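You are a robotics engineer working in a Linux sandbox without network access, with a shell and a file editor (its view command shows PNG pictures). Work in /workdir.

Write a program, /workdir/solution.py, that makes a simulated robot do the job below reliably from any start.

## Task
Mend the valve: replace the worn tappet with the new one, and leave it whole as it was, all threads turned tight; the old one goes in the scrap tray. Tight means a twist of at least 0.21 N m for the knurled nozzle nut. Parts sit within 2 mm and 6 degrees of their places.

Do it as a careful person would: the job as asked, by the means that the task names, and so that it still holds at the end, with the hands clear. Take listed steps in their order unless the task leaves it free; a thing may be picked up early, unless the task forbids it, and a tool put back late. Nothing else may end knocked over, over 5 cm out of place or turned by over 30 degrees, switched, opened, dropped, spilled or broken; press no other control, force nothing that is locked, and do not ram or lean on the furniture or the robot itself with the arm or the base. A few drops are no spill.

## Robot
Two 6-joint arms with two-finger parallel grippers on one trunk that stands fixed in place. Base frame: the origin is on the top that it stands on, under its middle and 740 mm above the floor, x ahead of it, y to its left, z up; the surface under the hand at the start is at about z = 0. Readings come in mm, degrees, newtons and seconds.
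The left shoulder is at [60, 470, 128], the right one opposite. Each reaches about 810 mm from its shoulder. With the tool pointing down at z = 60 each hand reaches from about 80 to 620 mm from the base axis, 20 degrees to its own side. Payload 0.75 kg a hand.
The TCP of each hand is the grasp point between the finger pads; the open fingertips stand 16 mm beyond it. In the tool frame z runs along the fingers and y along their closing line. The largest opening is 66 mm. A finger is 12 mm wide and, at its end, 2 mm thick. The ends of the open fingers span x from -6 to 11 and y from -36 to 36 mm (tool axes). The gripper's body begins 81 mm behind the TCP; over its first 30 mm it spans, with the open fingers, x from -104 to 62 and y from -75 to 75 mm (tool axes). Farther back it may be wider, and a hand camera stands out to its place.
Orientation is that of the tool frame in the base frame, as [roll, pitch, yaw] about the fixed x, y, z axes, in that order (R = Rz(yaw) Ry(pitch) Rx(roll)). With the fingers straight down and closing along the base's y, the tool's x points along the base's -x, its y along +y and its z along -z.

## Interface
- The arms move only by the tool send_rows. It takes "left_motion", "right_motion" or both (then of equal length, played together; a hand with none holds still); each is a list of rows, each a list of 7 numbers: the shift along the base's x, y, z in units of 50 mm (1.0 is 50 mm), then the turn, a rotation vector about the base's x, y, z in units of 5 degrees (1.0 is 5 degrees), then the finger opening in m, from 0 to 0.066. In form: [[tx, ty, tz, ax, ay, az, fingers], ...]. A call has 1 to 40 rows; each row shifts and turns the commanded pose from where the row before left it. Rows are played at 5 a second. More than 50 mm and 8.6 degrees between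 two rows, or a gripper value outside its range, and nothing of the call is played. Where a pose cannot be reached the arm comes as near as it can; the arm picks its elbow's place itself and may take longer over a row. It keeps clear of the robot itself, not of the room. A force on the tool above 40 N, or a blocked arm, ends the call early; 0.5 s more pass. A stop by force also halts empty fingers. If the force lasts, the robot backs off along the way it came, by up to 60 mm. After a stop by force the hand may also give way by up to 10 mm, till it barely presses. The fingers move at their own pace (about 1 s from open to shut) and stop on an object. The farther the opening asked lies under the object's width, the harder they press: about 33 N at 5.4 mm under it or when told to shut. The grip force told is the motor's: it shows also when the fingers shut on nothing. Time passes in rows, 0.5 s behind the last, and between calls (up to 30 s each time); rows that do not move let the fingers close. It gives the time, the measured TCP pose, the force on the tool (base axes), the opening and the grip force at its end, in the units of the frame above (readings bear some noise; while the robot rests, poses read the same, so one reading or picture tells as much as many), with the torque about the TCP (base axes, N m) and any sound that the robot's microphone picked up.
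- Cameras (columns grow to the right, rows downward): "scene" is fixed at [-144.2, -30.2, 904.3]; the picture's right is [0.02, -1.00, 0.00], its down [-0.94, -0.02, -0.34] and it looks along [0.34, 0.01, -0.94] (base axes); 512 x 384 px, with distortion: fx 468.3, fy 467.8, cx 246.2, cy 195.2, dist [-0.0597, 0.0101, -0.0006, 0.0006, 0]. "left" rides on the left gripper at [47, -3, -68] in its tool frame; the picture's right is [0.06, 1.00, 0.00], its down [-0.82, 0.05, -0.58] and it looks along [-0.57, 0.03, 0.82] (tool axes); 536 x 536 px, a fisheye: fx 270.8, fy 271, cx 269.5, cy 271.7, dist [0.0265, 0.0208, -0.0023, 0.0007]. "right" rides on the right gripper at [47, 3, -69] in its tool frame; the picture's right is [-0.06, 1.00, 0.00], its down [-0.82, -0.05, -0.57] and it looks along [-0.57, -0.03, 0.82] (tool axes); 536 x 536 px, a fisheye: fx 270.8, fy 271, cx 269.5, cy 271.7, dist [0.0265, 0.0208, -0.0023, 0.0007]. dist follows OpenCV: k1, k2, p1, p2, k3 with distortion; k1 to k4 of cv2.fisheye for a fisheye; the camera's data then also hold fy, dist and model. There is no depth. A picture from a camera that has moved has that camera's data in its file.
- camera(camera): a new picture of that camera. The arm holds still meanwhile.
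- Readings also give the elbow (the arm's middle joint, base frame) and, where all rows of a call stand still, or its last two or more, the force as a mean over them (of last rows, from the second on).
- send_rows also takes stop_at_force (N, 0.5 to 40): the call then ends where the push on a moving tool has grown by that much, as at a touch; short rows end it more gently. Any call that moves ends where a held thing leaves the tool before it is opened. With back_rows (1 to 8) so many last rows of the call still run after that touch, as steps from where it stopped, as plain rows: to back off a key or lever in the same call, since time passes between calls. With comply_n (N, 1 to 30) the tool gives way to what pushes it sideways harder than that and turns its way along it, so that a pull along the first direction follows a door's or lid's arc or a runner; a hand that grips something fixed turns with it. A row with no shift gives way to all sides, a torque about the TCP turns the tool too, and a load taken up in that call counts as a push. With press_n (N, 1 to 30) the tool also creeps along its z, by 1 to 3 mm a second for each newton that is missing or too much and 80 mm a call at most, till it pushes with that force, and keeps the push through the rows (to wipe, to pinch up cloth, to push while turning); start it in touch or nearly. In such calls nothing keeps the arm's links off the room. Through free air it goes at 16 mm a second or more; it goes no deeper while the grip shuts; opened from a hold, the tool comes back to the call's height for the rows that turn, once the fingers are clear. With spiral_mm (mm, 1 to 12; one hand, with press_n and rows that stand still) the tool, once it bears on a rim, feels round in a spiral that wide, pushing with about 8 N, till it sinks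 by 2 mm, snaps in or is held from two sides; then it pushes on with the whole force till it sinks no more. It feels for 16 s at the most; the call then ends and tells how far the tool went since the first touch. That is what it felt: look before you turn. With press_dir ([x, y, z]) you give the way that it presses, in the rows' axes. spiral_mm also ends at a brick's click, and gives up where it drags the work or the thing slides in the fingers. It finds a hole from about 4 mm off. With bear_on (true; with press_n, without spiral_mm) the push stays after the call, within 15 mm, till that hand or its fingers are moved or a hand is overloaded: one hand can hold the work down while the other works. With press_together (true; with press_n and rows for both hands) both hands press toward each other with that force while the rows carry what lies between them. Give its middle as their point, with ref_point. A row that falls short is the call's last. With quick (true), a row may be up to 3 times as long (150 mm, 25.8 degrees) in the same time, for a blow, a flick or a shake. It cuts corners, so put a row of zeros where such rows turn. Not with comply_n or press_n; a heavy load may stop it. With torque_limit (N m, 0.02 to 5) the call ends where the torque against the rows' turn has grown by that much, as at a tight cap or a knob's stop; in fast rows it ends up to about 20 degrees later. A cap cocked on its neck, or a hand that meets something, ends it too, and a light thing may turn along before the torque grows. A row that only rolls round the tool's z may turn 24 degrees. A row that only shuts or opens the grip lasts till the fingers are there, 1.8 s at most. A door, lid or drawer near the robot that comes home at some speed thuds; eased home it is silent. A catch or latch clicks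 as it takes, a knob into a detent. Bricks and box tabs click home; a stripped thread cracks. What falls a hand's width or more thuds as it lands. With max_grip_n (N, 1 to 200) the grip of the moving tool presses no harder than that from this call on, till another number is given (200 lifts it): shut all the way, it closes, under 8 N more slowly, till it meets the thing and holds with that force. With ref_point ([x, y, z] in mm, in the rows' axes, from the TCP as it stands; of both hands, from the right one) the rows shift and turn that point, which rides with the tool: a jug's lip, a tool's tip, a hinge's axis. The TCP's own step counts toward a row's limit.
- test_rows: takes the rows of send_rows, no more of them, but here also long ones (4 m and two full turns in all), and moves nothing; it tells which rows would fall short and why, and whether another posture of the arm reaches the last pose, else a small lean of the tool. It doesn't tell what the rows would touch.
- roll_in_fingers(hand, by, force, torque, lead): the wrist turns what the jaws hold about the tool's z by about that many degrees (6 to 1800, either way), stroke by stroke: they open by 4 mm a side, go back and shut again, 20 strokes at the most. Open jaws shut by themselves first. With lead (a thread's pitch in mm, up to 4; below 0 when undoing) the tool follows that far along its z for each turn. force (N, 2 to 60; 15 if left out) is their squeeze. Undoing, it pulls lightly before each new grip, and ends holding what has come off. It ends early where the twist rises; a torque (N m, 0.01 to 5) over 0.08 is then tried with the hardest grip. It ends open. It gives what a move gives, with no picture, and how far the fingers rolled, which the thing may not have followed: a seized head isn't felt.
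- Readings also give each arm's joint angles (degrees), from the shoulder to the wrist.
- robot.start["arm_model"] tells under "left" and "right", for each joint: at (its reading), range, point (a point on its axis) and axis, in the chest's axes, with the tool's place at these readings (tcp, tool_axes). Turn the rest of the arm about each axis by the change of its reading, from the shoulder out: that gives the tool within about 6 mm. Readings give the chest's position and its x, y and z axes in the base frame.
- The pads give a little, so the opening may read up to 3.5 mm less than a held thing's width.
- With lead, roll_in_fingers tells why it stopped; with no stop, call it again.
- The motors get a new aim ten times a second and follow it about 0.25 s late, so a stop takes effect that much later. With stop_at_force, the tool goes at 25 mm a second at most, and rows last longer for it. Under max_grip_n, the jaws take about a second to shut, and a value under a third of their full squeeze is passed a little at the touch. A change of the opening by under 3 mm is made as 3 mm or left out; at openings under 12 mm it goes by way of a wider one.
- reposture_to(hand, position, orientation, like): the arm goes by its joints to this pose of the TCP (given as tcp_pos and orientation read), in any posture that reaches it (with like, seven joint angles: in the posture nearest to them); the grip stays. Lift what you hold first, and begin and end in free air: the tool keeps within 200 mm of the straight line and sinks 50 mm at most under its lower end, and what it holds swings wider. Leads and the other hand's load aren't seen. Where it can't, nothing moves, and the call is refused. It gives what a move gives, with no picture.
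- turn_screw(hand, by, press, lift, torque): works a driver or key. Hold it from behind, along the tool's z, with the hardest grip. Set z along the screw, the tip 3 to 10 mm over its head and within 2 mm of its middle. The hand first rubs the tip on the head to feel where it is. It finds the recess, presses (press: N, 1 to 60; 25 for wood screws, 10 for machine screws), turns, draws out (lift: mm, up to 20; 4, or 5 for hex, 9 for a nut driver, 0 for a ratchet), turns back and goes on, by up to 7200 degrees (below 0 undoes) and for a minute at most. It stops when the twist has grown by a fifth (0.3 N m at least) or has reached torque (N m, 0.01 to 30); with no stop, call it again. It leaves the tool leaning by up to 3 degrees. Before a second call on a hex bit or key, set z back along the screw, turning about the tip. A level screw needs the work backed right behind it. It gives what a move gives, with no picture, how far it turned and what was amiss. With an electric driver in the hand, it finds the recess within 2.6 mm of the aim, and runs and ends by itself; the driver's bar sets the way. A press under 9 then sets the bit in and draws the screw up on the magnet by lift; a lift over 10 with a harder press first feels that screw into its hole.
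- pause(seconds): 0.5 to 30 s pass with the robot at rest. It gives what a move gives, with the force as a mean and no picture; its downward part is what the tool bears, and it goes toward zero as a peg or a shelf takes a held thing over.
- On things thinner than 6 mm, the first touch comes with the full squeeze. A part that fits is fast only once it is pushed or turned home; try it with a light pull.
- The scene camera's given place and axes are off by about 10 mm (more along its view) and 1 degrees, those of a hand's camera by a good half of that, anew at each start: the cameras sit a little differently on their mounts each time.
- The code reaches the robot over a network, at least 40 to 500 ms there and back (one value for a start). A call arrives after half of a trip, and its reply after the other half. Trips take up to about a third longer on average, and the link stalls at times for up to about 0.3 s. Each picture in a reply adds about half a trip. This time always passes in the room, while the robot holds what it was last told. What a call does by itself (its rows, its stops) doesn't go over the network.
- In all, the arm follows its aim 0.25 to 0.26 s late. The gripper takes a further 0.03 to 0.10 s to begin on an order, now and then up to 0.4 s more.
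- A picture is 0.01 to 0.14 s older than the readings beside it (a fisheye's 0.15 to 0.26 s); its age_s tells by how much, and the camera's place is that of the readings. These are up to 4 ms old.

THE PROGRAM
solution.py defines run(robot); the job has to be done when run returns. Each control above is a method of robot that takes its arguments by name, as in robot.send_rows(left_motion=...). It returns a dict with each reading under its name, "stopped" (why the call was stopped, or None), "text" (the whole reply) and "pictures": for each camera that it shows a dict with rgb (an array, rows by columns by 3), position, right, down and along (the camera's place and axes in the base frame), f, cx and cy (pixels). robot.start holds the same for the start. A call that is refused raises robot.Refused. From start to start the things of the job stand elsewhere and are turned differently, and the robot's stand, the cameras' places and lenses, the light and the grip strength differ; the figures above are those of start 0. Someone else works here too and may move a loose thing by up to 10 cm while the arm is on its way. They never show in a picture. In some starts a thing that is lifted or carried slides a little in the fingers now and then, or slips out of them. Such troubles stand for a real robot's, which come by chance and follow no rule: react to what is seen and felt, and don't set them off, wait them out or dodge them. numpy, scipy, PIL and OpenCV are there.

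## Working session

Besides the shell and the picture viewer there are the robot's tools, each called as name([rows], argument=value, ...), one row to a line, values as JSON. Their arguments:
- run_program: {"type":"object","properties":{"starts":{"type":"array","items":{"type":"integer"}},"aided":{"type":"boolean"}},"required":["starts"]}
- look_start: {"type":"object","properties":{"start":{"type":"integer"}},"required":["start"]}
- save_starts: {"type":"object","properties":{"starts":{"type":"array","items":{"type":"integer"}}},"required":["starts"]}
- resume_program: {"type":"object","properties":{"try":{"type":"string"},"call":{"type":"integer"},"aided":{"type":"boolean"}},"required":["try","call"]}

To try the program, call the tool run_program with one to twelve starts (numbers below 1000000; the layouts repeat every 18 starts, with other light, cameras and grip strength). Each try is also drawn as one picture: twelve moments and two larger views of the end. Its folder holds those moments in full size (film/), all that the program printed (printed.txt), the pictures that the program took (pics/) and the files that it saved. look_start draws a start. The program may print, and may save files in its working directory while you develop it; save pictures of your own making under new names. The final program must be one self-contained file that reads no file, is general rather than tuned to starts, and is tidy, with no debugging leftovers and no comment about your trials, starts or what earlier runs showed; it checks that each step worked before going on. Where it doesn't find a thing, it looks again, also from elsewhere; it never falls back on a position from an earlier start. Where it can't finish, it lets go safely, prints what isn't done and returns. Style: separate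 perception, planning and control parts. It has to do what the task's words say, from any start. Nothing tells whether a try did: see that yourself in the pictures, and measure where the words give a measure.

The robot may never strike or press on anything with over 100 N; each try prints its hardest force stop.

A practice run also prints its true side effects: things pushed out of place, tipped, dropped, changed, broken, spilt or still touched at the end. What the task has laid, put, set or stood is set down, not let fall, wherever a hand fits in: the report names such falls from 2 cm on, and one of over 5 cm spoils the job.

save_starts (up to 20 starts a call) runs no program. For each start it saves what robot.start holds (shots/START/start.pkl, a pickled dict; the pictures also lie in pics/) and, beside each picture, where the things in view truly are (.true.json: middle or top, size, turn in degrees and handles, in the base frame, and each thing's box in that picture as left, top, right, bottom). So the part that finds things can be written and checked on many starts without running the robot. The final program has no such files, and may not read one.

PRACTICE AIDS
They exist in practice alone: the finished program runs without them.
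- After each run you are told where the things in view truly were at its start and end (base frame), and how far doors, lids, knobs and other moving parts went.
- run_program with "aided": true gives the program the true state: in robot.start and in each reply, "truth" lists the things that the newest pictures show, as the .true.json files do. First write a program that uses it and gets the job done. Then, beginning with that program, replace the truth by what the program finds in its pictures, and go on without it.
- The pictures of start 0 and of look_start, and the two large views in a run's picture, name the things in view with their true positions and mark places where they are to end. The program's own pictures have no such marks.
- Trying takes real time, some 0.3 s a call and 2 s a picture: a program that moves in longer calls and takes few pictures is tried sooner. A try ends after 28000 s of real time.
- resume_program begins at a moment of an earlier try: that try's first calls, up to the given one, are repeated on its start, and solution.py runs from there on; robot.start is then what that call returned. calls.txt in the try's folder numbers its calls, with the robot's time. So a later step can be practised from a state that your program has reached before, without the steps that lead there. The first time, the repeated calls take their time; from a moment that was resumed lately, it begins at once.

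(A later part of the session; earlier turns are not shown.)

```bash
cd /workdir && python3 -c "
import cv2,numpy as np
T=[]
for n in '275 280 287 291 302 305 307 316 321 329 332 334 345 349 355'.split():
    im=cv2.imread(f'runs/042_start91/pics/{n}_left.png'); im=cv2.resize(im[::-1,::-1].copy(),(400,400)); cv2.putText(im,n,(4,18),0,.6,(0,255,255),2); T.append(im)
T.append(T[0]*0)
cv2.imwrite('view/a.png',np.vstack([np.hstack(T[i:i+4]) for i in range(0,16,4)]))
"; sed -n 205,250p runs/042_start91/calls.txt
```

```text
205 321.6 s send_rows
206 322.5 s send_rows
207 323.8 s send_rows
208 325.5 s send_rows
209 325.8 s camera
210 330.6 s send_rows
211 330.8 s camera
212 332.0 s send_rows
213 332.9 s send_rows
214 333.8 s send_rows
215 334.7 s send_rows
216 335.7 s send_rows
217 336.6 s send_rows
218 336.9 s camera
219 338.0 s send_rows
220 338.9 s send_rows
221 339.8 s send_rows
222 340.7 s send_rows
223 341.6 s send_rows
224 342.5 s send_rows
225 343.4 s send_rows
226 344.4 s send_rows
227 345.3 s send_rows
228 346.4 s send_rows
229 348.1 s send_rows
230 348.3 s camera
231 357.0 s send_rows
232 357.2 s test_rows
233 358.4 s send_rows
234 364.5 s send_rows
235 364.7 s camera
236 367.2 s send_rows
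237 367.4 s camera
238 369.2 s send_rows
239 370.1 s send_rows
240 371.7 s send_rows
241 373.4 s send_rows
242 373.6 s camera
243 375.9 s send_rows
244 377.6 s send_rows
245 378.5 s reposture_to
246 382.9 s send_rows
247 384.6 s send_rows
248 384.8 s camera
249 385.7 s test_rows
250 386.8 s send_rows
```

View /workdir/view/a.png

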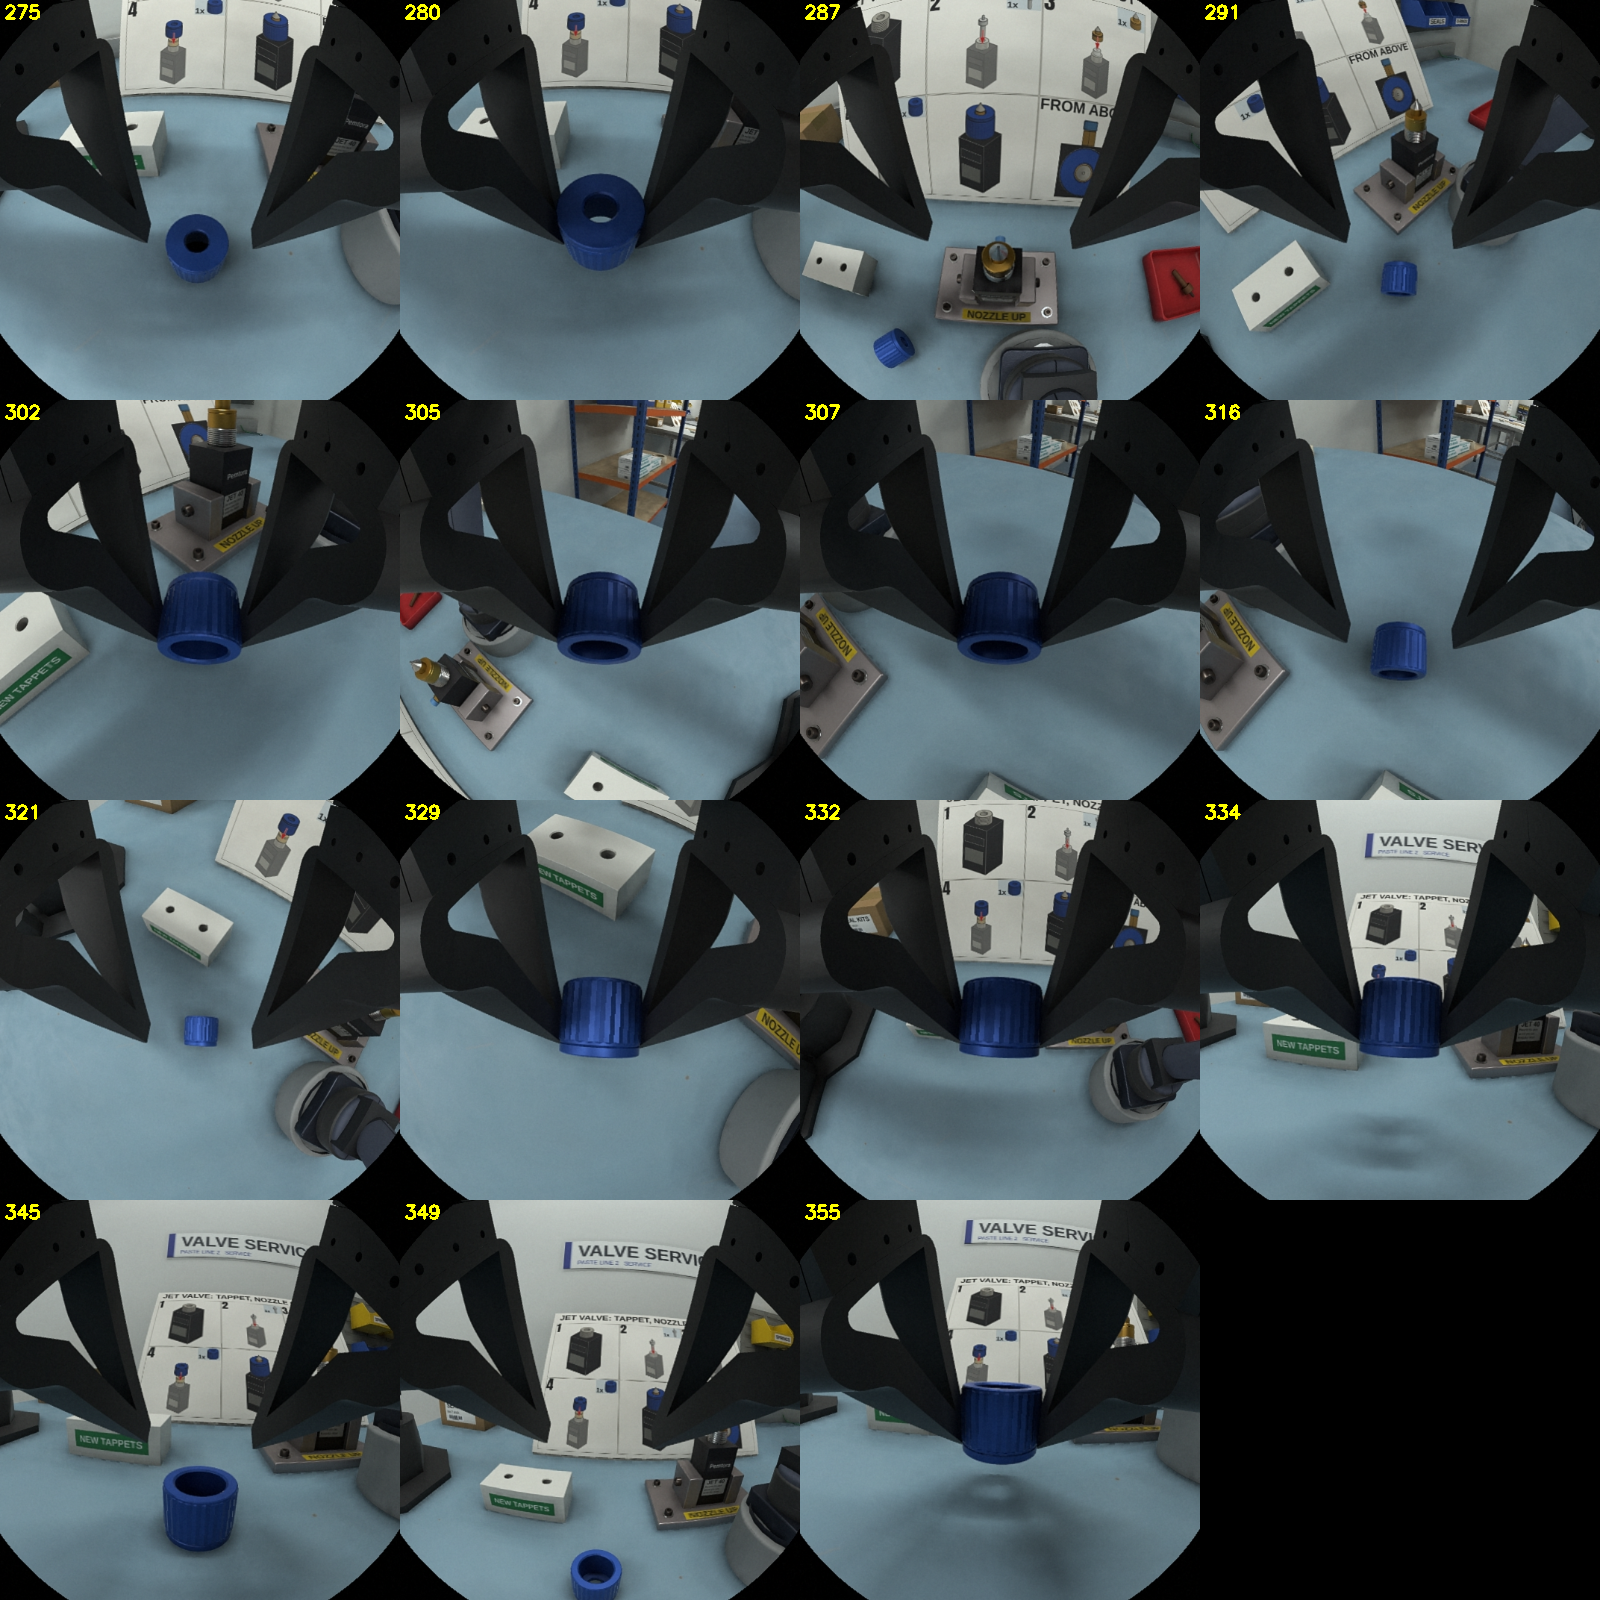

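```bash
cd /workdir && cat src/c_finders*
```

```text
# ------------------------------------------------------------------ finding things

class TopView:
    """A picture redrawn as the map of a level plane."""

    def __init__(self, picture, z, centre=(160, 0), reach=(220, 420), step=2.0):
        self.picture, self.step = picture, step
        xs, ys = (middle + span(half, step) for middle, half in zip(centre, reach))
        self.points = grid(xs, ys, [z]).reshape(len(xs), len(ys), 3)
        self.uv = picture.project(self.points, picture.camera)
        self.shown = picture.shows(self.uv)

    def __getitem__(self, channel):
        return sample(self.picture.channels[channel], self.uv)

    def disc(self, radius):
        size = 2 * int(round(radius / self.step)) + 1
        return cv2.getStructuringElement(cv2.MORPH_ELLIPSE, (size, size))

    def blobs(self, mask, radius, gaps=0):
        """The mask's patches that hold a disc of this radius, as points, the largest first."""
        mask = cv2.morphologyEx((mask & self.shown).astype(np.uint8), cv2.MORPH_CLOSE, self.disc(gaps))
        count, labels = cv2.connectedComponents(cv2.morphologyEx(mask, cv2.MORPH_OPEN, self.disc(radius)))
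        return sorted((self.points[labels == k] for k in range(1, count)), key=len, reverse=True)

    def bare(self):
        """Where the bare table shows."""
        return self.shown & (np.abs(self["warm"]) < 0.045) & (self["red"] < 0.05) & (self["dark"] < -0.3)

    def coloured(self, part):
        return self.shown & self.picture.coloured(part, self.uv)

    def pale(self):
        """Where paper, white plastic or bright steel shows."""
        return self.shown & (self["warm"] > 0.06) & (self["red"] < 0.2) & (self["dark"] < -0.5)


def find_fixture(picture, tool, mount):
    """The tool's pose in the fixture's frame, and the fit; sought under every blue thing of the nut's size."""
    picture.camera = tool @ mount
    view = TopView(picture, NUT.seat + NUT.length)
    guesses = []
    for blob in view.blobs(view["blue"] > 0.3, 8, 8)[:8]:
        for yaw in range(0, 360, 8):
            fixture = Pose(blob.mean(0) * [1, 1, 0], turn(yaw * UP))
            camera = fixture.inverse() @ picture.camera
            shift, score = best_shift(picture, camera, fixture_edges(camera.p, True)[::2],
                                      grid(span(18, 3), span(18, 3), [0]), 3.5)
            guesses.append((score, fixture @ Pose(shift)))
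    guesses.sort(key=lambda guess: -guess[0])
    fixtures = [fixture @ Pose(R=turn(half * UP)) for _, fixture in guesses[:4] for half in (0, 180)]
    fits = [(fixture, fit_tool(picture, tool, mount, fixture, True, 9)) for fixture in fixtures]
    fits = [(fixture.inverse() @ tool.nudged(fit.change), fit) for fixture, fit in fits if fit.sound]
    return max(fits, key=lambda found: found[1].matched, default=None)


def find_box(pictures, half, height, coloured):
    """The standing box of this size and colour, from the picture that shows it best."""
    boxes = []
    for picture in pictures:
        view = TopView(picture, height)
        boxes += [Box.around(blob, height) for blob in view.blobs(coloured(view), 10, 8)]
    box = min(boxes, key=lambda box: np.abs(box.half[:2] - half).sum(), default=None)
    return box if box and np.abs(box.half[:2] - half).max() < 7 else None


def find_tray(pictures):
    return find_box(pictures, TRAY_HALF, TRAY_RIM, lambda view: view["red"] > 0.25)


def find_block(pictures):
    """The white block that spare tappets come in."""
    return find_box(pictures, BLOCK_HALF, BLOCK_TOP, TopView.pale)


def find_leaflet(pictures):
    """The standing leaflet, from the line where its paper meets the table."""
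    feet = []
    for picture in pictures:
        view = TopView(picture, 0, (330, 0), (220, 420))
        paper = cv2.morphologyEx(view.pale().astype(np.uint8), cv2.MORPH_OPEN, view.disc(6)) > 0
        bare = view.bare()
        feet.append(view.points[4:-6][bare[:-10] & paper[4:-6] & ~paper[3:-7] & paper[10:]])
    feet = np.concatenate(feet)
    best = feet[:0]
    for yaw in span(30, 1):
        depth = feet @ heading(yaw)
        for line in np.arange(110, 500, 2):
            near = np.abs(depth - line) < 4
            if near.sum() > len(best):
                best, facing = feet[near], yaw
    if len(best) < 90:
        return None
    foot = Pose(best.mean(0), turn(facing * UP) @ turn([0, LEAFLET_LEAN, 0]))
    return Box(foot @ Pose((20, 0, LEAFLET_HALF[2])), np.array(LEAFLET_HALF))


def likely_spots(part, picture):
    """Where the part may be: spots of its colour and size amid bare table, the clearest first."""
    radius, _, top = part.widest
    view = TopView(picture, top, (100, 0), (250, 400), 1.0)
    disc = view.disc(0.8 * radius).astype(np.float32)
    inside = cv2.filter2D(view.coloured(part).astype(np.float32), -1, disc / disc.sum())
    ring = np.round((1.25 * radius + 2) * heading(np.arange(0, 360, 15))[:, :2]).astype(int)
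    bare = view.bare()
    around = np.mean([np.roll(bare, shift, (0, 1)) for shift in ring], axis=0)
    score = cv2.GaussianBlur(inside * around * (inside > 0.45), (0, 0), 1.5)
    peaks = (score > 0.27) & (score == maximum_filter(score, int(2 * radius)))
    return view.points[peaks][np.argsort(-score[peaks])]


def colour_share(part, pose, picture, camera):
    """How much of the part has its colour, where it shows: of its widest section's top, or else of its side."""
    radius, _, top = part.widest
    eye = pose.inverse() @ camera.p
    if unit(eye)[2] < 0.5 or 45 < pose.tilt < 150:
        points = np.outer(np.linspace(0.15, 0.9, 24), top * UP) + part.sections[0][0] * heading(azimuth_of(eye))
    else:
        points = np.concatenate([share * radius * heading(np.arange(0, 360, 15)) + top * UP for share in (0.65, 0.8)])
    uv = picture.project(pose @ points, camera)
    shown = uv[picture.shows(uv)]
    return picture.coloured(part, shown).sum() / max(len(shown), 12)


def shows_part(part, pose, fit, picture, camera, support=0.4):
    """Whether the picture bears out a fit."""
    return fit.matched >= 10 and fit.support > support and colour_share(part, pose, picture, camera) > 0.5


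def fit_upright(part, picture, place, reach=4, model=part_edges):
    return fit_part(part, Pose(place), picture, picture.camera, (6, 6, 0.7, 0.3, 0.3, 0.1),
                    grid(span(reach, 1), span(reach, 1), [0]), model)


def fits_lying(part, picture, place):
    """Fits of the part as it might lie about this place, from the guesses that show best."""
    guesses = []
    for azimuth, tilt in itertools.product(range(0, 360, 12), part.lying):
        guess = part.resting(place, tilted(azimuth, tilt))
        camera = guess.inverse() @ picture.camera
        shifts = grid(span(10, 2), span(10, 2), [0]) @ guess.R
        shift, score = best_shift(picture, camera, outline_edges(part, camera.p), shifts)
        guesses.append((score, guess @ Pose(shift)))
    return [fit_part(part, guess, picture, picture.camera, (6, 6, 0.7, 0.5, 0.5, 10), model=outline_edges)
            for _, guess in sorted(guesses, key=lambda guess: -guess[0])[:12]]


def nut_is_reversed(pose, picture, expected):
    """Whether the nut's ends are the other way round than in the pose. Its lower end has the wider hole."""
    facing = unit(pose.inverse() @ picture.camera.p - NUT.middle)[2]
    if abs(facing) < 0.42:
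        return expected is not None and pose.axis @ expected.axis < 0
    rings = np.multiply.outer([8.7, 13.7], heading(np.arange(0, 360, 15))) + (facing > 0) * NUT.length * UP
    inner, outer = np.median(sample(picture.channels["blue"], picture.project(pose @ rings, picture.camera)), axis=1)
    return (inner < 0.8 * outer) == (facing > 0)


def find_on_table(part, picture, spot, expected=None):
    """The pose of the part if it stands or lies on the table, in the line of sight through the spot; else None."""
    def as_expected(pose):
        return bool(expected) and not differs(part, pose, expected, 4)

    def merit(pose, fit):
        faint = part is NEW and not as_expected(pose) and (fit.support < 0.7 or fit.matched < 20)
        if faint or not shows_part(part, pose, fit, picture, picture.camera):
            return 0
        return fit.support - doubt * (pose.tilt > 45) + 0.15 * as_expected(pose)

    eye = picture.camera.p
    doubt = 0.1 if np.linalg.norm(spot - eye) < 245 else 0.28  # from afar, standing parts can look like lying ones
    upright, lying = ((eye + (spot - eye) * (z - eye[2]) / (spot - eye)[2]) * [1, 1, 0]
                      for z in (part.middle[2], part.radius))
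    fits = [fit_upright(part, picture, upright, 4 if expected else 7)]
    if merit(*fits[0]) < 0.7:
        fits += fits_lying(part, picture, lying)
        fits += [fit_upright(part, picture, upright, 7, outline_edges)] if part is CAP else []
    pose, fit = max(fits, key=lambda found: merit(*found))
    if not merit(pose, fit):
        return None
    R = tilted(azimuth_of(pose.axis), pose.tilt) if pose.tilt > 45 else np.eye(3)
    if part is NUT and nut_is_reversed(pose, picture, expected):
        R = R @ turn([180, 0, 0])
    return part.resting(pose @ part.middle * [1, 1, 0], R)


def find_in_hand(part, picture, mount, grasped):
    """The pose of a held part in the tool frame: as it was grasped, unless it has clearly slid or swung."""
    best, best_fit = fit_part(part, grasped, picture, mount, (2, 0.4, 0.8, 0.4, 1.5, 0.1),
                              grid(span(4, 1), [0], [0]))
    if best_fit.support < 0.8 and part is not NEW:
        needed = 1.25 * best_fit.matched + 4
        for swung in span(24, 12):
            guess = Pose(R=turn([0, swung, 0])) @ grasped
            pose, fit = fit_part(part, guess, picture, mount, (6, 0.4, 10, 0.4, 6, 0.1),
                                 grid(span(8, 1), [0], np.arange(-2, 18, 1.5)))
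            if fit.matched > needed and shows_part(part, pose, fit, picture, mount, 0.6):
                best, best_fit, needed = pose, fit, fit.matched
    return best if shows_part(part, best, best_fit, picture, mount) else None


def find_on_valve(part, picture, seat):
    """The pose of the part if it is on the valve, else None.

    The worn tappet is known there by its rust, the new one by the dark bore that it hides.
    """
    if part is WORN:
        return Pose(seat) if colour_share(part, Pose(seat), picture, picture.camera) > 0.45 else None
    if part is NEW:
        bore = (seat * [1, 1, 0] + NECK_TOP * UP) + grid(span(1.5, 0.5), span(1.5, 0.5), [0])
        brightness = -sample(picture.channels["dark"], picture.project(bore, picture.camera))
        return Pose(seat) if np.median(brightness) > BORE_BRIGHTNESS else None
    pose, fit = fit_part(part, Pose(seat), picture, picture.camera, (0.3, 0.3, 20, 0.5, 0.5, 0.1),
                         grid([0], [0], np.arange(-2, 26)))
    return pose if shows_part(part, pose, fit, picture, picture.camera) else None


def find_askew(part, picture, axis):
    """The pose of the nut or the cap if it hangs askew on the valve, else None."""
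    aside, height = ASKEW[part]
    guesses = [Pose(axis + height * UP + aside * heading(azimuth), tilted(azimuth, 31)) @ Pose(-part.middle)
               for azimuth in range(0, 360, 20)]
    pose, fit = max((fit_part(part, guess, picture, picture.camera, (2, 2, 2, 6, 6, 6)) for guess in guesses),
                    key=lambda found: found[1].matched)
    return pose if shows_part(part, pose, fit, picture, picture.camera) else None


def shows_bare(picture, place, radius):
    """Whether the picture shows nothing but table, where it shows anything, within a square about this place."""
    view = TopView(picture, place[2], place[:2], (radius, radius), 2.0)
    return view.bare().sum() > 0.95 * view.shown.sum() + 1


def shows_in_tray(part, picture, tray):
    """Whether a patch of the part's colour shows within the tray."""
    view = TopView(picture, TRAY_FLOOR + 4, tray.pose.p[:2], (80, 80), 1.0)
    inside = np.all(np.abs(tray.pose.inverse() @ view.points)[..., :2] < np.subtract(TRAY_HALF, 2), axis=-1)
    return sum(map(len, view.blobs(inside & view.coloured(part), 2, 1))) > 80
```

```bash
cd /workdir && cat src/b_perception*; cat runs/042_start91/pics/316_left.json; cat dev/harness.py; cat dev/stage.py
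```

```text
# ====================================================================== Perception

LEAST_CONTRAST = {"blue": 0.08, "warm": 0.025, "metal": 0.025, "gold": 0.06, "brass": 0.15, "yellow": 0.1, "dark": 0.08}
# Pixels by which a colour's edge shows outside its place.
EDGE_BLEED = {"metal": -1.2, "yellow": 0.85, "gold": 0.7, "blue": 0.15}
# The nut's and the cap's outlines within their chamfers, as cylinders.
NUT_OUTLINE, CAP_OUTLINE = (16.4, 1.1, 28.5), (10.4, 2.0, 14.0)
BORE_BRIGHTNESS = 0.22  # of the table's; the valve's empty bore is darker
# Corners of a finger in the tool frame, y counted from its pad.
FINGER = np.array([[-2.2, 0, 16], [7.6, 0, 16], [-25.5, 6.4, -48.5], [7.6, 2, 16],
                   [18.8, 26.7, -40.5], [-19.8, 7.85, -62.5], [-19.8, 7.85, -68.5]])


def sample(image, uv):
    return map_coordinates(image, [uv[..., 1], uv[..., 0]], order=1, mode="nearest")


def camera_pose(data):
    """The camera's pose as the readings have it."""
    axes = np.transpose([data["right"], data["down"], data["along"]])
    return Pose(data["position"], Rotation.from_matrix(axes).as_matrix())


def table_colour(rgb, expected=None):
    """The table's colour: the dominant hue in the picture's near half, or the one near the expected."""
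    pixels = rgb[20:300:3, 60:480:3].reshape(-1, 3).astype(float)
    pixels = pixels[(pixels.sum(1) > 120) & (pixels.max(1) < 250)]
    hues = pixels / pixels.sum(1, keepdims=True)
    hue = np.median(hues, 0) if expected is None else expected / expected.sum()
    colour = expected
    for width in (0.025, 0.015, 0.01):
        near = np.linalg.norm(hues - hue, axis=1) < width
        if near.sum() > 200:
            hue, colour = hues[near].mean(0), pixels[near].mean(0)
    return np.median(pixels, 0) if colour is None else colour


class Picture:
    """A hand camera's picture, with its colours taken relative to the table's."""

    def __init__(self, data, gap, expected_table=None):
        self.data, self.gap = data, gap
        self.table = table_colour(data["rgb"], expected_table)
        smooth = cv2.GaussianBlur(data["rgb"].astype(np.float32), (0, 0), 0.7)
        r, g, b = cv2.split(smooth / self.table.astype(np.float32))
        self.channels = {
            "dark": -(r + g + b) / 3,
            "blue": b - r,
            "gold": r - b,
            "yellow": (r + g) / 2 - b,
            "warm": (r - b) / (r + b + 0.2),  # free of shadows; steel and white read about 0.1
            "brass": (g - b) / (g + b + 0.2) * 2,
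            "red": (r - g) / (r + g + 0.2),
        }
        self.channels["metal"] = self.channels["warm"]
        rows, columns = np.indices(r.shape)
        self.blind = np.hypot(columns - data["cx"], rows - data["cy"]) > 1.09 * data["f"]
        self.blind[:5] = self.blind[-5:] = self.blind[:, :5] = self.blind[:, -5:] = True
        self.camera = None  # the camera's pose in the base frame, as far as it is known

    def project(self, points, camera):
        local = (points - camera.p) @ camera.R
        off_axis = np.maximum(np.hypot(local[..., 0], local[..., 1]), 1e-9)
        angle = np.arctan2(off_axis, local[..., 2])
        scale = angle * np.polyval([*self.data["dist"][3::-1], 1], np.minimum(angle, 1.3) ** 2) / off_axis
        focal = [self.data["f"], self.data["fy"]]
        return [self.data["cx"], self.data["cy"]] + focal * local[..., :2] * scale[..., None]

    def shows(self, uv):
        index = np.clip(np.round(uv).astype(int), 0, np.array(self.blind.shape[::-1]) - 1)
        return ~self.blind[index[..., 1], index[..., 0]]

    def coloured(self, part, uv):
        """Which of these pixels have the part's colour."""
        values = [(low, sample(self.channels[channel], uv), high) for channel, low, high in part.colour]
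        return np.all([(low < value) & (value < high) for low, value, high in values], axis=0)

    def blank_out(self, outlines):
        """Mark what lies within these closed outlines, in pixels, as not to be looked at."""
        mask = np.zeros(self.blind.shape, np.uint8)
        for outline in outlines:
            cv2.fillPoly(mask, [np.round(outline).astype(np.int32)], 1)
        self.blind = self.blind | (cv2.dilate(mask, np.ones((7, 7), np.uint8)) > 0)

    def blank_out_part(self, part, held, mount):
        self.blank_out([cv2.convexHull(self.project(held @ part.surface(), mount).astype(np.float32))])

    def blank_out_fingers(self, mount):
        outlines = []
        for side in (1, -1):
            c = (FINGER + [0, self.gap / 2, 0]) * [1, side, 1]
            corners = [c[6] + [0, 0, -30], c[2], c[0], c[1], c[3], c[4] + [8, 0, 0],
                       c[4] + [8, side * 40, 0], c[4] + [-10, side * 60, -50]]
            outlines.append(np.concatenate([np.linspace(a, b, 8) for a, b in zip(corners, corners[1:])]))
        self.blank_out(self.project(outline, mount) for outline in outlines)


# ------------------------------------------------------------------ model edges

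@dataclass
class Edges:
    """Points on a model's edges; the channel's value falls when crossing one outward."""
    points: np.ndarray
    tangents: np.ndarray
    outward: np.ndarray
    channels: np.ndarray

    def __add__(self, other):
        return Edges(*(np.concatenate(pair) for pair in zip(vars(self).values(), vars(other).values())))

    def __getitem__(self, keep):
        return Edges(*(field[keep] for field in vars(self).values()))


def joined(pieces):
    return sum(pieces[1:], pieces[0])


def line_edge(a, b, outward, count, channel, ends=(0.06, 0.94)):
    a, b = np.array(a, float), np.array(b, float)
    points = a + np.linspace(*ends, count)[:, None] * (b - a)
    return Edges(points, np.tile(unit(b - a), (count, 1)), np.tile(np.array(outward, float), (count, 1)),
                 np.full(count, channel))


def arc_edge(radius, z, angles, count, channel, axial=0):
    a = np.linspace(*angles, count)
    return Edges(radius * heading(a) + z * UP, heading(a + 90), heading(a) + axial * UP, np.full(count, channel))


def cylinder_edges(section, eye, channel, spacing=2.1):
    """The outline of a cylinder about the z axis, as the eye sees it."""
    radius, low, high = section
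    facing = azimuth_of(eye)
    half = np.degrees(np.arccos(min(radius / np.hypot(*eye[:2]), 1)))
    near, far = (facing - 0.9 * half, facing + 0.9 * half), (facing + half, facing + 360 - half)
    pieces = []
    for z, end in ((low, -1), (high, 1)):
        angles = far if end * (eye[2] - z) > 0 else near
        count = int(np.radians(angles[1] - angles[0]) * radius / spacing)
        pieces.append(arc_edge(radius, z, angles, count, channel, end))
    for out in heading(facing + np.array([half, -half])) if half > 0 else ():
        pieces.append(line_edge(radius * out + low * UP, radius * out + high * UP, out,
                                int(0.7 * (high - low) / spacing), channel, (0.15, 0.85)))
    return joined(pieces)


def sheen_edges(section, eye, channel):
    """The outline of the band in which a lying steel cylinder, with its -x side up, mirrors the room."""
    radius, low, high = section
    angles = 180 + azimuth_of(-eye) / 2 + np.array([-42, 42])
    pieces = [arc_edge(radius, z, angles, int(radius), channel, 9 * end) for z, end in ((low, -1), (high, 1))]
    for point, out in zip(radius * heading(angles), heading(angles + [-90, 90])):
        pieces.append(line_edge(point + low * UP, point + high * UP, out, (high - low) // 2, channel, (0.15, 0.85)))
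    return joined(pieces)


def hidden(points, eye, boxes=(), cylinders=()):
    """Which points lie behind one of the boxes or cylinders about the z axis."""
    ray = eye - points
    ray = np.where(np.abs(ray) < 1e-6, 1e-6, ray)
    spans = [np.sort([(low - points) / ray, (high - points) / ray], axis=0) for low, high in np.array(boxes)]
    for radius, low, high in cylinders:
        a, b = (ray[:, :2] ** 2).sum(1), (points * ray)[:, :2].sum(1)
        root = np.sqrt(np.maximum(b * b - a * ((points[:, :2] ** 2).sum(1) - radius ** 2), 0))
        level = np.sort([(low - points[:, 2]) / ray[:, 2], (high - points[:, 2]) / ray[:, 2]], axis=0)
        spans.append(np.stack([[(-b - root) / a, (-b + root) / a], level], -1))
    result = np.zeros(len(points), bool)
    for enter, leave in spans:
        result |= (enter.max(1) < leave.min(1)) & (leave.min(1) > 0) & (enter.max(1) < 1)
    return result


def finger_edges(picture):
    pieces = []
    for side in (1, -1):
        c = (FINGER + [0, picture.gap / 2, 0]) * [1, side, 1]
        pieces += [line_edge(c[0], c[1], [0, -side, 0.3], 4, "dark", (0.2, 0.8)),
                   line_edge(c[2], c[0], [-0.3, -side, 0], 16, "dark", (0.08, 0.97)),
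                   line_edge(c[3], c[4], [1, 0, 1], 12, "dark", (0.05, 0.7)),
                   line_edge(c[5], c[6], [-0.3, -side, 0], 4, "dark", (0, 1))]
    return joined(pieces)


def fixture_edges(eye, nut_on):
    """Edges of the plate, its label, the jaws, the valve body and, if it is screwed home, the nut."""
    plate_x, plate_y, foot_y, top = 42.5, 65.8, 64.5, 10.2
    label_x, label_y = {1: -28.0, -1: -38.7}, 34.2
    body, body_z, jaw_y, jaw_z = 17.8, 80.4, 19.5, 48.5
    pieces = []
    for s in (1, -1):
        beside = s * eye[0] > plate_x
        x, y, z = (plate_x, foot_y, 0) if beside else (plate_x, plate_y, top)
        pieces.append(line_edge([s * x, -y, z], [s * x, y, z], [s, 0, -3 * beside], 20, "metal"))
        beside = s * eye[1] > plate_y
        x, y, z = (plate_x, foot_y, 0) if beside else (plate_x, plate_y, top)
        pieces.append(line_edge([-x, s * y, z], [x, s * y, z], [0, s, -3 * beside], 14, "metal"))
        pieces.append(line_edge([label_x[s], -label_y, top], [label_x[s], label_y, top], [s, 0, 0], 12, "yellow"))
        pieces.append(line_edge([label_x[1], s * label_y, top], [label_x[-1], s * label_y, top], [0, s, 0], 3,
                                "yellow", (0.25, 0.75)))
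        if s * eye[0] < body:
            pieces.append(line_edge([s * body, -body, body_z], [s * body, body, body_z], [s, 0, 0], 8, "dark"))
        if s * eye[1] < body:
            pieces.append(line_edge([-body, s * body, body_z], [body, s * body, body_z], [0, s, 0], 8, "dark"))
        if s * eye[1] > jaw_y + 5:
            pieces.append(line_edge([-14, s * jaw_y, jaw_z], [14, s * jaw_y, jaw_z], [0, s, 0], 6, "dark"))
        for t in (1, -1):
            if (s * eye[0] > body) != (t * eye[1] > body):
                pieces.append(line_edge([s * body, t * body, 50], [s * body, t * body, body_z], [s, t, 0], 5, "dark"))
    if nut_on:
        pieces.append(cylinder_edges(np.add(NUT_OUTLINE, (0, NUT.seat, NUT.seat)), eye, "blue"))
    edges = joined(pieces)
    toward_eye = edges.points + 3 * unit(eye - edges.points) + 1.5 * unit(edges.outward)
    stack = [(NUT.radius, NUT.seat, 112), (6, 112, 124)] if nut_on else [(12, 81, SKIRT_TOP), (6, SKIRT_TOP, 122)]
    return edges[~hidden(toward_eye, eye, FIXTURE_BOXES, stack)]


def visible(edges, eye, sections):
    """Those edges just outside which none of the sections shows."""
    return edges[~hidden(2 * (edges.points + 1.2 * unit(edges.outward)) - eye, eye, (), sections)]


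def outline_edges(part, eye):
    """The outline of a part, as it shows when it lies."""
    if part is NEW:
        stem, collar, pin = (sheen_edges(section, eye, part.channel) for section in part.sections)
        return stem[stem.points[:, 2] < 24] + collar[np.abs(collar.points[:, 1]) > 3.5] + pin[pin.points[:, 2] > 41]
    if part is NUT:
        return cylinder_edges(NUT_OUTLINE, eye, part.channel, 1.5)
    channel = "metal" if part is CAP else part.channel
    edges = joined([cylinder_edges(section, eye, channel, 1.5) for section in part.sections[:2]])
    return visible(edges, eye, part.sections)


def part_edges(part, eye):
    """The edges by which a part is known from above. The new tappet's sides mirror the table and don't count."""
    if part is NEW:
        edges = visible(arc_edge(part.radius, part.widest[2], (0, 350), 36, part.channel), eye, part.sections[2:])
    elif part is CAP:
        edges = visible(cylinder_edges(CAP_OUTLINE, eye, "gold", 1.3), eye, part.sections[1:])
    else:
        edges = outline_edges(part, eye)

    def near_arc(radius, z, half, count, channel, inward):
        arc = arc_edge(radius, z, azimuth_of(eye) + np.array([-half, half]), count, channel)
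        arc.outward[:] = UP - arc.outward if inward else arc.outward
        return arc

    if part is CAP and eye[2] > part.length:  # where the brass meets the steel tip, and the shoulder's rim
        edges += near_arc(5.25, 21.0, 65, 12, "brass", True) + near_arc(part.radius, 13.2, 65, 10, "gold", False)
    if part is NUT and eye[2] > part.length:  # the hole in its top
        edges += near_arc(6.2, 28.3, 75, 16, part.channel, True)
    return edges


# ------------------------------------------------------------------ fitting

@dataclass
class Fit:
    change: np.ndarray      # from the guess to what was found
    covariance: np.ndarray
    matched: int            # edge points found where the model has them
    support: float          # their share of those that should show

    @property
    def sound(self):
        return self.matched > 60 and self.support > 0.55


def image_edges(picture, camera, edges):
    """Where the edges fall in the picture, and their outward normals there."""
    uv = picture.project(edges.points, camera)
    along = unit(picture.project(edges.points + 0.05 * edges.tangents, camera) - uv + 1e-12)
    normals = np.stack([-along[:, 1], along[:, 0]], -1)
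    out = picture.project(edges.points + 0.05 * edges.outward, camera) - uv
    return uv, normals * np.sign((out * normals).sum(1))[:, None]


def strongest_fall(image, uv, normals, reach):
    """Along each normal, the offset of the image's strongest fall within reach, and its size."""
    offsets = span(reach + 2, 0.5)
    across = np.stack([-normals[:, 1], normals[:, 0]], -1)[:, None]
    line = uv[:, None] + offsets[None, :, None] * normals[:, None]
    profile = sum(sample(image, line + k * across) for k in (-1, 0, 1)) / 3
    fall, offsets = profile[:, :-4] - profile[:, 4:], offsets[2:-2]
    weight = np.exp(-0.5 * (offsets / reach) ** 2) * (np.abs(offsets) <= reach)
    k, i = np.arange(len(uv)), np.clip(np.argmax(fall * weight, 1), 2, len(offsets) - 3)
    for _ in range(2):
        i = np.clip(i - 1 + np.argmax([fall[k, i - 1], fall[k, i], fall[k, i + 1]], 0), 2, len(offsets) - 3)
    a, b, c = fall[k, i - 2], fall[k, i], fall[k, i + 2]
    peak = offsets[i] + np.clip(0.5 * (a - c) / np.minimum(a - 2 * b + c, -1e-9), -1, 1)
    return peak, np.where((b >= a) & (b >= c), b, 0)


def best_shift(picture, camera, edges, shifts, width=2.5):
    """The shift of the model at which its edges show best, and how well (0 to 1)."""
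    _, normals = image_edges(picture, camera, edges)
    uv = picture.project(edges.points + shifts[:, None], camera)
    score = np.zeros(uv.shape[:2])
    for name in set(edges.channels):
        mine, image = edges.channels == name, picture.channels[name]
        step = width * normals[mine]
        fall = sample(image, uv[:, mine] - step) - sample(image, uv[:, mine] + step)
        score[:, mine] = np.clip(fall / (3 * LEAST_CONTRAST[name]), -0.3, 1)
    total = (score * picture.shows(uv)).sum(1) / max(len(normals), 1)
    return shifts[total.argmax()], total.max()


def match_edges(picture, camera, edges, reach):
    """The model points that were found, the places where they were, the normals, and how many should show."""
    uv, normals = image_edges(picture, camera, edges)
    shown = picture.shows(uv)
    found = np.zeros(len(uv), bool)
    for name in set(edges.channels):
        mine = edges.channels == name
        offset, fall = strongest_fall(picture.channels[name], uv[mine], normals[mine], reach)
        uv[mine] += (offset - EDGE_BLEED.get(name, 0))[:, None] * normals[mine]
        found[mine] = fall > LEAST_CONTRAST[name]
    found &= shown
    return edges.points[found], uv[found], normals[found], shown.sum()


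def fit_edges(pictures, cameras, model, spread, start=np.zeros(6), reaches=(6, 4, 3, 2, 2)):
    """Fit six numbers, of about this spread, so that the edges of model(picture, eye) fall on the pictures' edges.

    cameras(change) gives each camera's pose in the model's frame for these numbers.
    """
    change, prior = np.array(start, float), np.diag(1 / np.square(spread))

    def misses(change):
        return np.concatenate([((picture.project(points, camera) - uv) * normals).sum(1) for
                               picture, camera, (points, uv, normals, _) in zip(pictures, cameras(change), matches)])

    for reach in reaches:
        matches = [match_edges(picture, camera, model(picture, camera.p), reach)
                   for picture, camera in zip(pictures, cameras(change))]
        scale = max(0.4, reach / 4)
        for _ in range(3):
            miss = misses(change)
            slope = np.stack([(misses(change + 0.01 * step) - miss) / 0.01 for step in np.eye(6)], 1)
            weighted = slope.T / (4 * (scale ** 2 + miss ** 2))
            information = weighted @ slope + prior
            change -= np.linalg.solve(information, weighted @ miss + prior @ change)
    matched = int((np.abs(misses(change)) < 1).sum())
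    return Fit(change, np.linalg.inv(information), matched, matched / max(sum(m[3] for m in matches), 1))


def fit_mount(pictures, nominal):
    """The camera's true pose on the hand, from the fingers' edges at different openings."""
    shift, _ = best_shift(pictures[0], nominal, finger_edges(pictures[0])[::2],
                          grid(span(14, 1), span(12, 1), span(14, 2)))
    fit = fit_edges(pictures, lambda change: [nominal.nudged(change)] * len(pictures),
                    lambda picture, _: finger_edges(picture), (5, 5, 5, 0.5, 0.5, 0.5), np.r_[-shift, 0, 0, 0])
    return nominal.nudged(fit.change) if fit.support > 0.6 else None


def fit_tool(picture, tool, mount, fixture, nut_on, doubt):
    """The tool's true pose near a guess that is good to about doubt, from the look of the fixture."""
    def cameras(change):
        return [fixture.inverse() @ tool.nudged(change) @ mount]

    camera, = cameras(np.zeros(6))
    shift, _ = best_shift(picture, camera, fixture_edges(camera.p, nut_on),
                          grid(span(doubt, 1.5), span(doubt, 1.5), [0]))
    return fit_edges([picture], cameras, lambda _, eye: fixture_edges(eye, nut_on), (20, 20, 8, 3, 3, 4),
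                     np.r_[-fixture.R @ shift, 0, 0, 0], (8, 6, 4, 3, 2, 2) if doubt > 6 else (4, 3, 2, 2))


def fit_part(part, guess, picture, camera, spread, search=None, model=part_edges):
    """A part's pose near a guess, and the fit. It is first sought at the search shifts."""
    middle = Pose(part.middle)

    def moved(change):
        return (guess @ middle).nudged(change) @ middle.inverse()

    start = np.zeros(6)
    if search is not None:
        seen_from = guess.inverse() @ camera
        start[:3] = guess.R @ best_shift(picture, seen_from, model(part, seen_from.p), search @ guess.R)[0]
    fit = fit_edges([picture], lambda change: [moved(change).inverse() @ camera],
                    lambda _, eye: model(part, eye), spread, start, (5, 3, 2, 2))
    return moved(fit.change), fit
{"position": [41.2, 192.6, 138.2], "right": [0.5862, -0.8096, -0.0286], "down": [-0.6663, -0.502, 0.5513], "along": [-0.4607, -0.304, -0.8338], "f": 270.8, "cx": 269.5, "cy": 271.7, "fy": 271.0, "dist": [0.0265, 0.0208, -0.0023, 0.0007], "model": "fisheye", "age_s": 0.213}

# ---- development harness
import pickle, traceback, functools
_LOG = []; _TRUTH = {}; _DATA = []; _DEPTH = [0]; _T = [0, 0]
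def say(*a):
    if not _LOG: _LOG.append(open('log.txt', 'w'))
    print(f'{_T[1]:3d} {_T[0]:6.1f} ' + '  ' * _DEPTH[0], *a, file=_LOG[0], flush=True)
_NAMES = {'knurled nozzle nut': 'nut', 'brass nozzle cap': 'cap'}
class _Robot:
    def __init__(s, robot): s.robot = robot; s.start = robot.start; s.Refused = robot.Refused; s.last = robot.start; s.seen(robot.start)
    def seen(s, r):
        if 't' in r: _T[0] = r['t']; s.last = r
        for x in r.get('truth') or []:
            if 'centre' not in x: continue
            n = _NAMES.get(x['name'], x['name']); old = _TRUTH.get(n); _TRUTH[n] = x
            held = [a.part.name for a in _JOB[0].arms if a.part] if _JOB else []
            if old and n not in held and (np.linalg.norm(np.subtract(old['centre'], x['centre'])) > 6 or abs(old['tilt'] - x['tilt']) > 6): say('!! MOVED', n, old['centre'], old['tilt'], '->', x['centre'], x['tilt'])
        if r.get('stopped'): say('!! STOPPED', r['stopped'][:150])
        ex = {k: v for k, v in r.items() if not k.startswith(('left', 'right', 'chest')) and k not in ('text', 't', 'truth', 'pictures', 'arm_model', 'stopped', 'taken') and v is not None}
        if ex: say('!! EXTRA', str(ex)[:300])
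    def __getattr__(s, name):
        def call(**kw):
            r = getattr(s.robot, name)(**kw); _T[1] += 1; s.seen(r); _CALLS.append((name, kw, {k: v for k, v in r.items() if k not in ('pictures', 'truth')}, [(vars(a.command), a.trim.copy()) for a in _JOB[0].arms])); return r
        return call
_JOB = []; _CALLS = []
def _true(part):
    x = _TRUTH.get(part.name)
    return (np.array(x['centre']), x['tilt'], x['yaw']) if x else (np.full(3, np.nan), 0, 0)
def _world(p):
    """my frame -> true frame, by the valve's axis"""
    f = _JOB[0].bench.fixture; return f.inverse() @ p + _V[0]
_V = []
def _state(arm):
    r = arm.robot.last; s = f"{arm.name[0]} F{r[arm.name + '_ft_force']} T{arm.twist} gap {arm.gap}"
    w, f = arm.lag(arm.q); s += f" lag{((arm.kinematics.inverse(arm.command, arm.q) - arm.q - w) / f).round(1)[:5]} trim{arm.trim[1:3].round(2)}"
    if _JOB and _JOB[0].bench and _V:
        p = arm.pose; s += f" tcp{_world(p.p).round(1)} tilt{np.degrees(np.arcsin(p.R[:2, 2])).round(1)} az{arm.azimuth:.0f}"
        if arm.part:
            c, t, y = _true(arm.part); e = p @ arm.held
            s += f" | {arm.part.name} low{_world(e.p).round(1)} tilt {e.tilt:.1f} true-est{(c - _world(e @ (arm.part.length / 2 * UP))).round(1)} truetilt {t} yaw {y}"
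    return s
def _wrap(cls, name, after=None, enter=True):
    f = getattr(cls, name)
    @functools.wraps(f)
    def g(self, *a, **k):
        if enter: say(name, *[getattr(x, 'name', x) for x in a if isinstance(x, (Part, Arm, int, float, np.number))], *[f'az {x.azimuth:.0f} lean {x.lean} room {x.room:.0f}' for x in a if isinstance(x, Approach)]); _DEPTH[0] += 1
        n0 = _T[1]
        try: out = f(self, *a, **k)
        except Exception as e:
            if enter: say('raises', repr(e))
            raise
        finally:
            if enter: _DEPTH[0] -= 1
        if after: after(self, out, _T[1] - n0, *a, **k)
        return out
    setattr(cls, name, g)
def _after_survey(job, *a):
    b = job.bench; t = _TRUTH.get('nut'); _V.append(np.array([*t['centre'][:2], 0]) if t else b.fixture.p)
    say('fixture', b.fixture.p.round(1), azimuth_of(b.fixture.R[:, 0]).round(1), 'true', _V[0], 'tray', b.tray and _world(b.tray.pose.p).round(), 'block', b.block and _world(b.block.pose.p).round(), 'leaflet', b.leaflet and _world(b.leaflet.pose.p).round(), 'new', _world(b.loose[NEW].p).round(1), _true(NEW)[0])
_fit_tool = fit_tool; _LASTFIT = [None]
def fit_tool(*a):
    _LASTFIT[0] = _fit_tool(*a); return _LASTFIT[0]
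_fov = find_on_valve
def find_on_valve(part, *a):
    out = _fov(part, *a); say('on_valve', part.name, out and out.p[2].round(1), 'true', _true(part)[0][2] - part.length / 2); return out
_fit_part = fit_part
def fit_part(part, guess, *a, **k):
    pose, fit = _fit_part(part, guess, *a, **k)
    if k: return pose, fit
    say('  fit', part.name, fit.change.round(1), fit.matched, round(fit.support, 2)); return pose, fit
def _after_look(job, pic, n, arm):
    f = _LASTFIT[0]; say(f'look #{len(_DATA)}', f.change.round(2), f.matched, round(f.support, 2), _state(arm))
    _DATA.append(dict(data=pic.data, gap=pic.gap, table=arm.table, hand=arm.name, tool=vars(arm.pose), mount=vars(arm.mount), fixture=vars(job.bench.fixture), V=_V[0] if _V else None, part=arm.part and arm.part.name, held=arm.part and vars(arm.held), truth=dict(_TRUTH), nut_home=job.nut_home, call=_T[1], loose={p.name: vars(v) for p, v in job.bench.loose.items()}))
for _n in ('rest', 'search', 'fetch', 'pick', 'park', 'scrap', 'take_off', 'draw_out', 'put_on', 'let_go', 'unscrew', 'run_down', 'tighten', 'first_sight', 'set_down', 'locate', 'recover', 'look_at_tray', 'reach_round_nut', 'stand_down', 'choose_grip'):
    if hasattr(Job, _n): _wrap(Job, _n)
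_wrap(Job, 'survey', _after_survey)
_wrap(Job, 'look', _after_look, False)
_wrap(Job, 'spot', lambda job, out, n, part, pic: say('spot', part.name, out, *([_world(job.bench.loose[part] @ (part.length / 2 * UP)).round(1), f'tilt {job.bench.loose[part].tilt:.0f} to {azimuth_of(job.bench.loose[part].axis):.0f}', _true(part)] if out and _V else [])), False)
_wrap(Arm, 'settle', lambda arm, out, n, goal, tol=None, tip=np.zeros(3), **k: say('settle', n, arm.miss(goal, tip).round(1), _state(arm)), False)
_wrap(Arm, 'slide', lambda arm, out, n, goal, tip=np.zeros(3), *a, **k: say('slide', round(out, 1), n, arm.miss(goal, tip).round(1), _state(arm)), False)
_wrap(Arm, 'move', lambda arm, out, n, *goals, **k: say('move', n, arm.miss(goals[-1], np.zeros(3)).round(1), _state(arm)), False)
_wrap(Arm, 'roll', lambda arm, out, n, angle, *a, **k: say('roll', round(angle), _state(arm)), False)
_wrap(Arm, 'grasp', lambda arm, out, n, *a: say('grasp', out, _state(arm), arm.part and arm.held.p.round(1)), False)
_wrap(Arm, 'reaches', lambda arm, out, n, *a: say('reaches', out), False)
_follow = Arm.follow
def _follow2(arm, path, extra=0.0, free=True):
    out = _follow(arm, path, extra, free)
    if not free and _VERBOSE: say('    step', _state(arm))
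    return out
Arm.follow = _follow2; _VERBOSE = True
_init = Job.__init__
def _init2(job, robot): _init(job, robot); _JOB.append(job)
Job.__init__ = _init2
_run = run
def run(robot):
    np.set_printoptions(suppress=True, linewidth=250)
    try: _run(_Robot(robot))
    except Exception: say(traceback.format_exc()); print(traceback.format_exc()[-400:])
    finally:
        say('END', {k: (v['centre'], v['tilt']) for k, v in _TRUTH.items() if k in ('nut', 'cap', 'new tappet', 'worn tappet')})
        pickle.dump(_DATA, open('looks.pkl', 'wb')); pickle.dump((_CALLS, {k: v for k, v in robot.start.items() if k != 'pictures'}), open('calls.pkl', 'wb'))
# practice only: puts parts into awkward states, then lets the job go on
_rng = [None]; _STAGED = set()
def _topple(job, arm):
    part = arm.part; rng = _rng[0]; b = job.bench
    for _ in range(3000):
        place = np.array([rng.uniform(10, 230), arm.side * rng.uniform(-40, 290), 0]); az = arm.side * rng.uniform(-190, 70); lean = rng.choice([-40, 52])
        tool = release_pose(part, arm.held, place, az, lean)
        if part is CAP and lean < 0: continue
        if part is NUT: lean = 58; tool = release_pose(part, arm.held, place, az, lean)
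        tool = tool.shifted(max(6 - (tool @ hand_points(part.opening))[:, 2].min(), 1) * UP)
        if b.room((place + 10 * UP)[None]) > 40 and b.room_for_hand([tool, tool.shifted(60 * UP)], 60) > 15 and arm.reaches(job.route(arm, tool, az)): break
    job.travel(arm, tool.shifted(30 * UP), az); arm.move(tool, step=10); arm.open(60); arm.wait(8); arm.move(arm.pose.shifted(60 * UP))
    job.hover(arm, place, 200, 0); say('STAGED', part.name, _true(part)); print('STAGED', part.name, *_true(part)[:2])
    job.search(part)
def _corner(job, arm):
    "stands the part close to the leaflet or the mast, as near as a straight hand gets, then pushes it on with the open finger"
    _topple(job, arm)
_park = Job.park
_MODE = {}
_rank = rank_grips
def rank_grips(bench, side, part, pose, leans=LEANS):
    if _MODE.get(part) and leans is LEANS and pose.tilt < 5: leans = (_MODE[part],)
    return _rank(bench, side, part, pose, leans)
_grasp = Arm.grasp
def _grasp2(arm, part, pose):
    if pose.p[2] < 30: _MODE.pop(part, None)
    return _grasp(arm, part, pose)
Arm.grasp = _grasp2
def _park2(job, arm):
    if arm.part not in _STAGED:
        _STAGED.add(arm.part)
        if _rng[0].random() < (0.6 if arm.part is CAP else 0.3): return _topple(job, arm)
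        part = arm.part; _park(job, arm); _MODE[part] = int(_rng[0].choice([-36, -25, -13, 13, 25, 36, 45])); print('STAGED lean', part.name, _MODE[part]); return
    return _park(job, arm)
Job.park = _park2
_scrap = Job.scrap
def _scrap2(job, arm):
    if WORN not in _STAGED: job.park(arm); arm = job.fetch(WORN)
    return _scrap(job, arm)
Job.scrap = _scrap2
_ins = Job.insert_new_tappet
def insert_new_tappet(job):
    if NEW not in _STAGED: job.park(job.fetch(NEW))
    return _ins(job)
Job.insert_new_tappet = insert_new_tappet
_srv = Job.survey
def _srv2(job):
    _rng[0] = np.random.default_rng(int(abs(job.left.reading.p[0] * 10 + job.right.q[0] * 1000))); _srv(job)
Job.survey = _srv2
```

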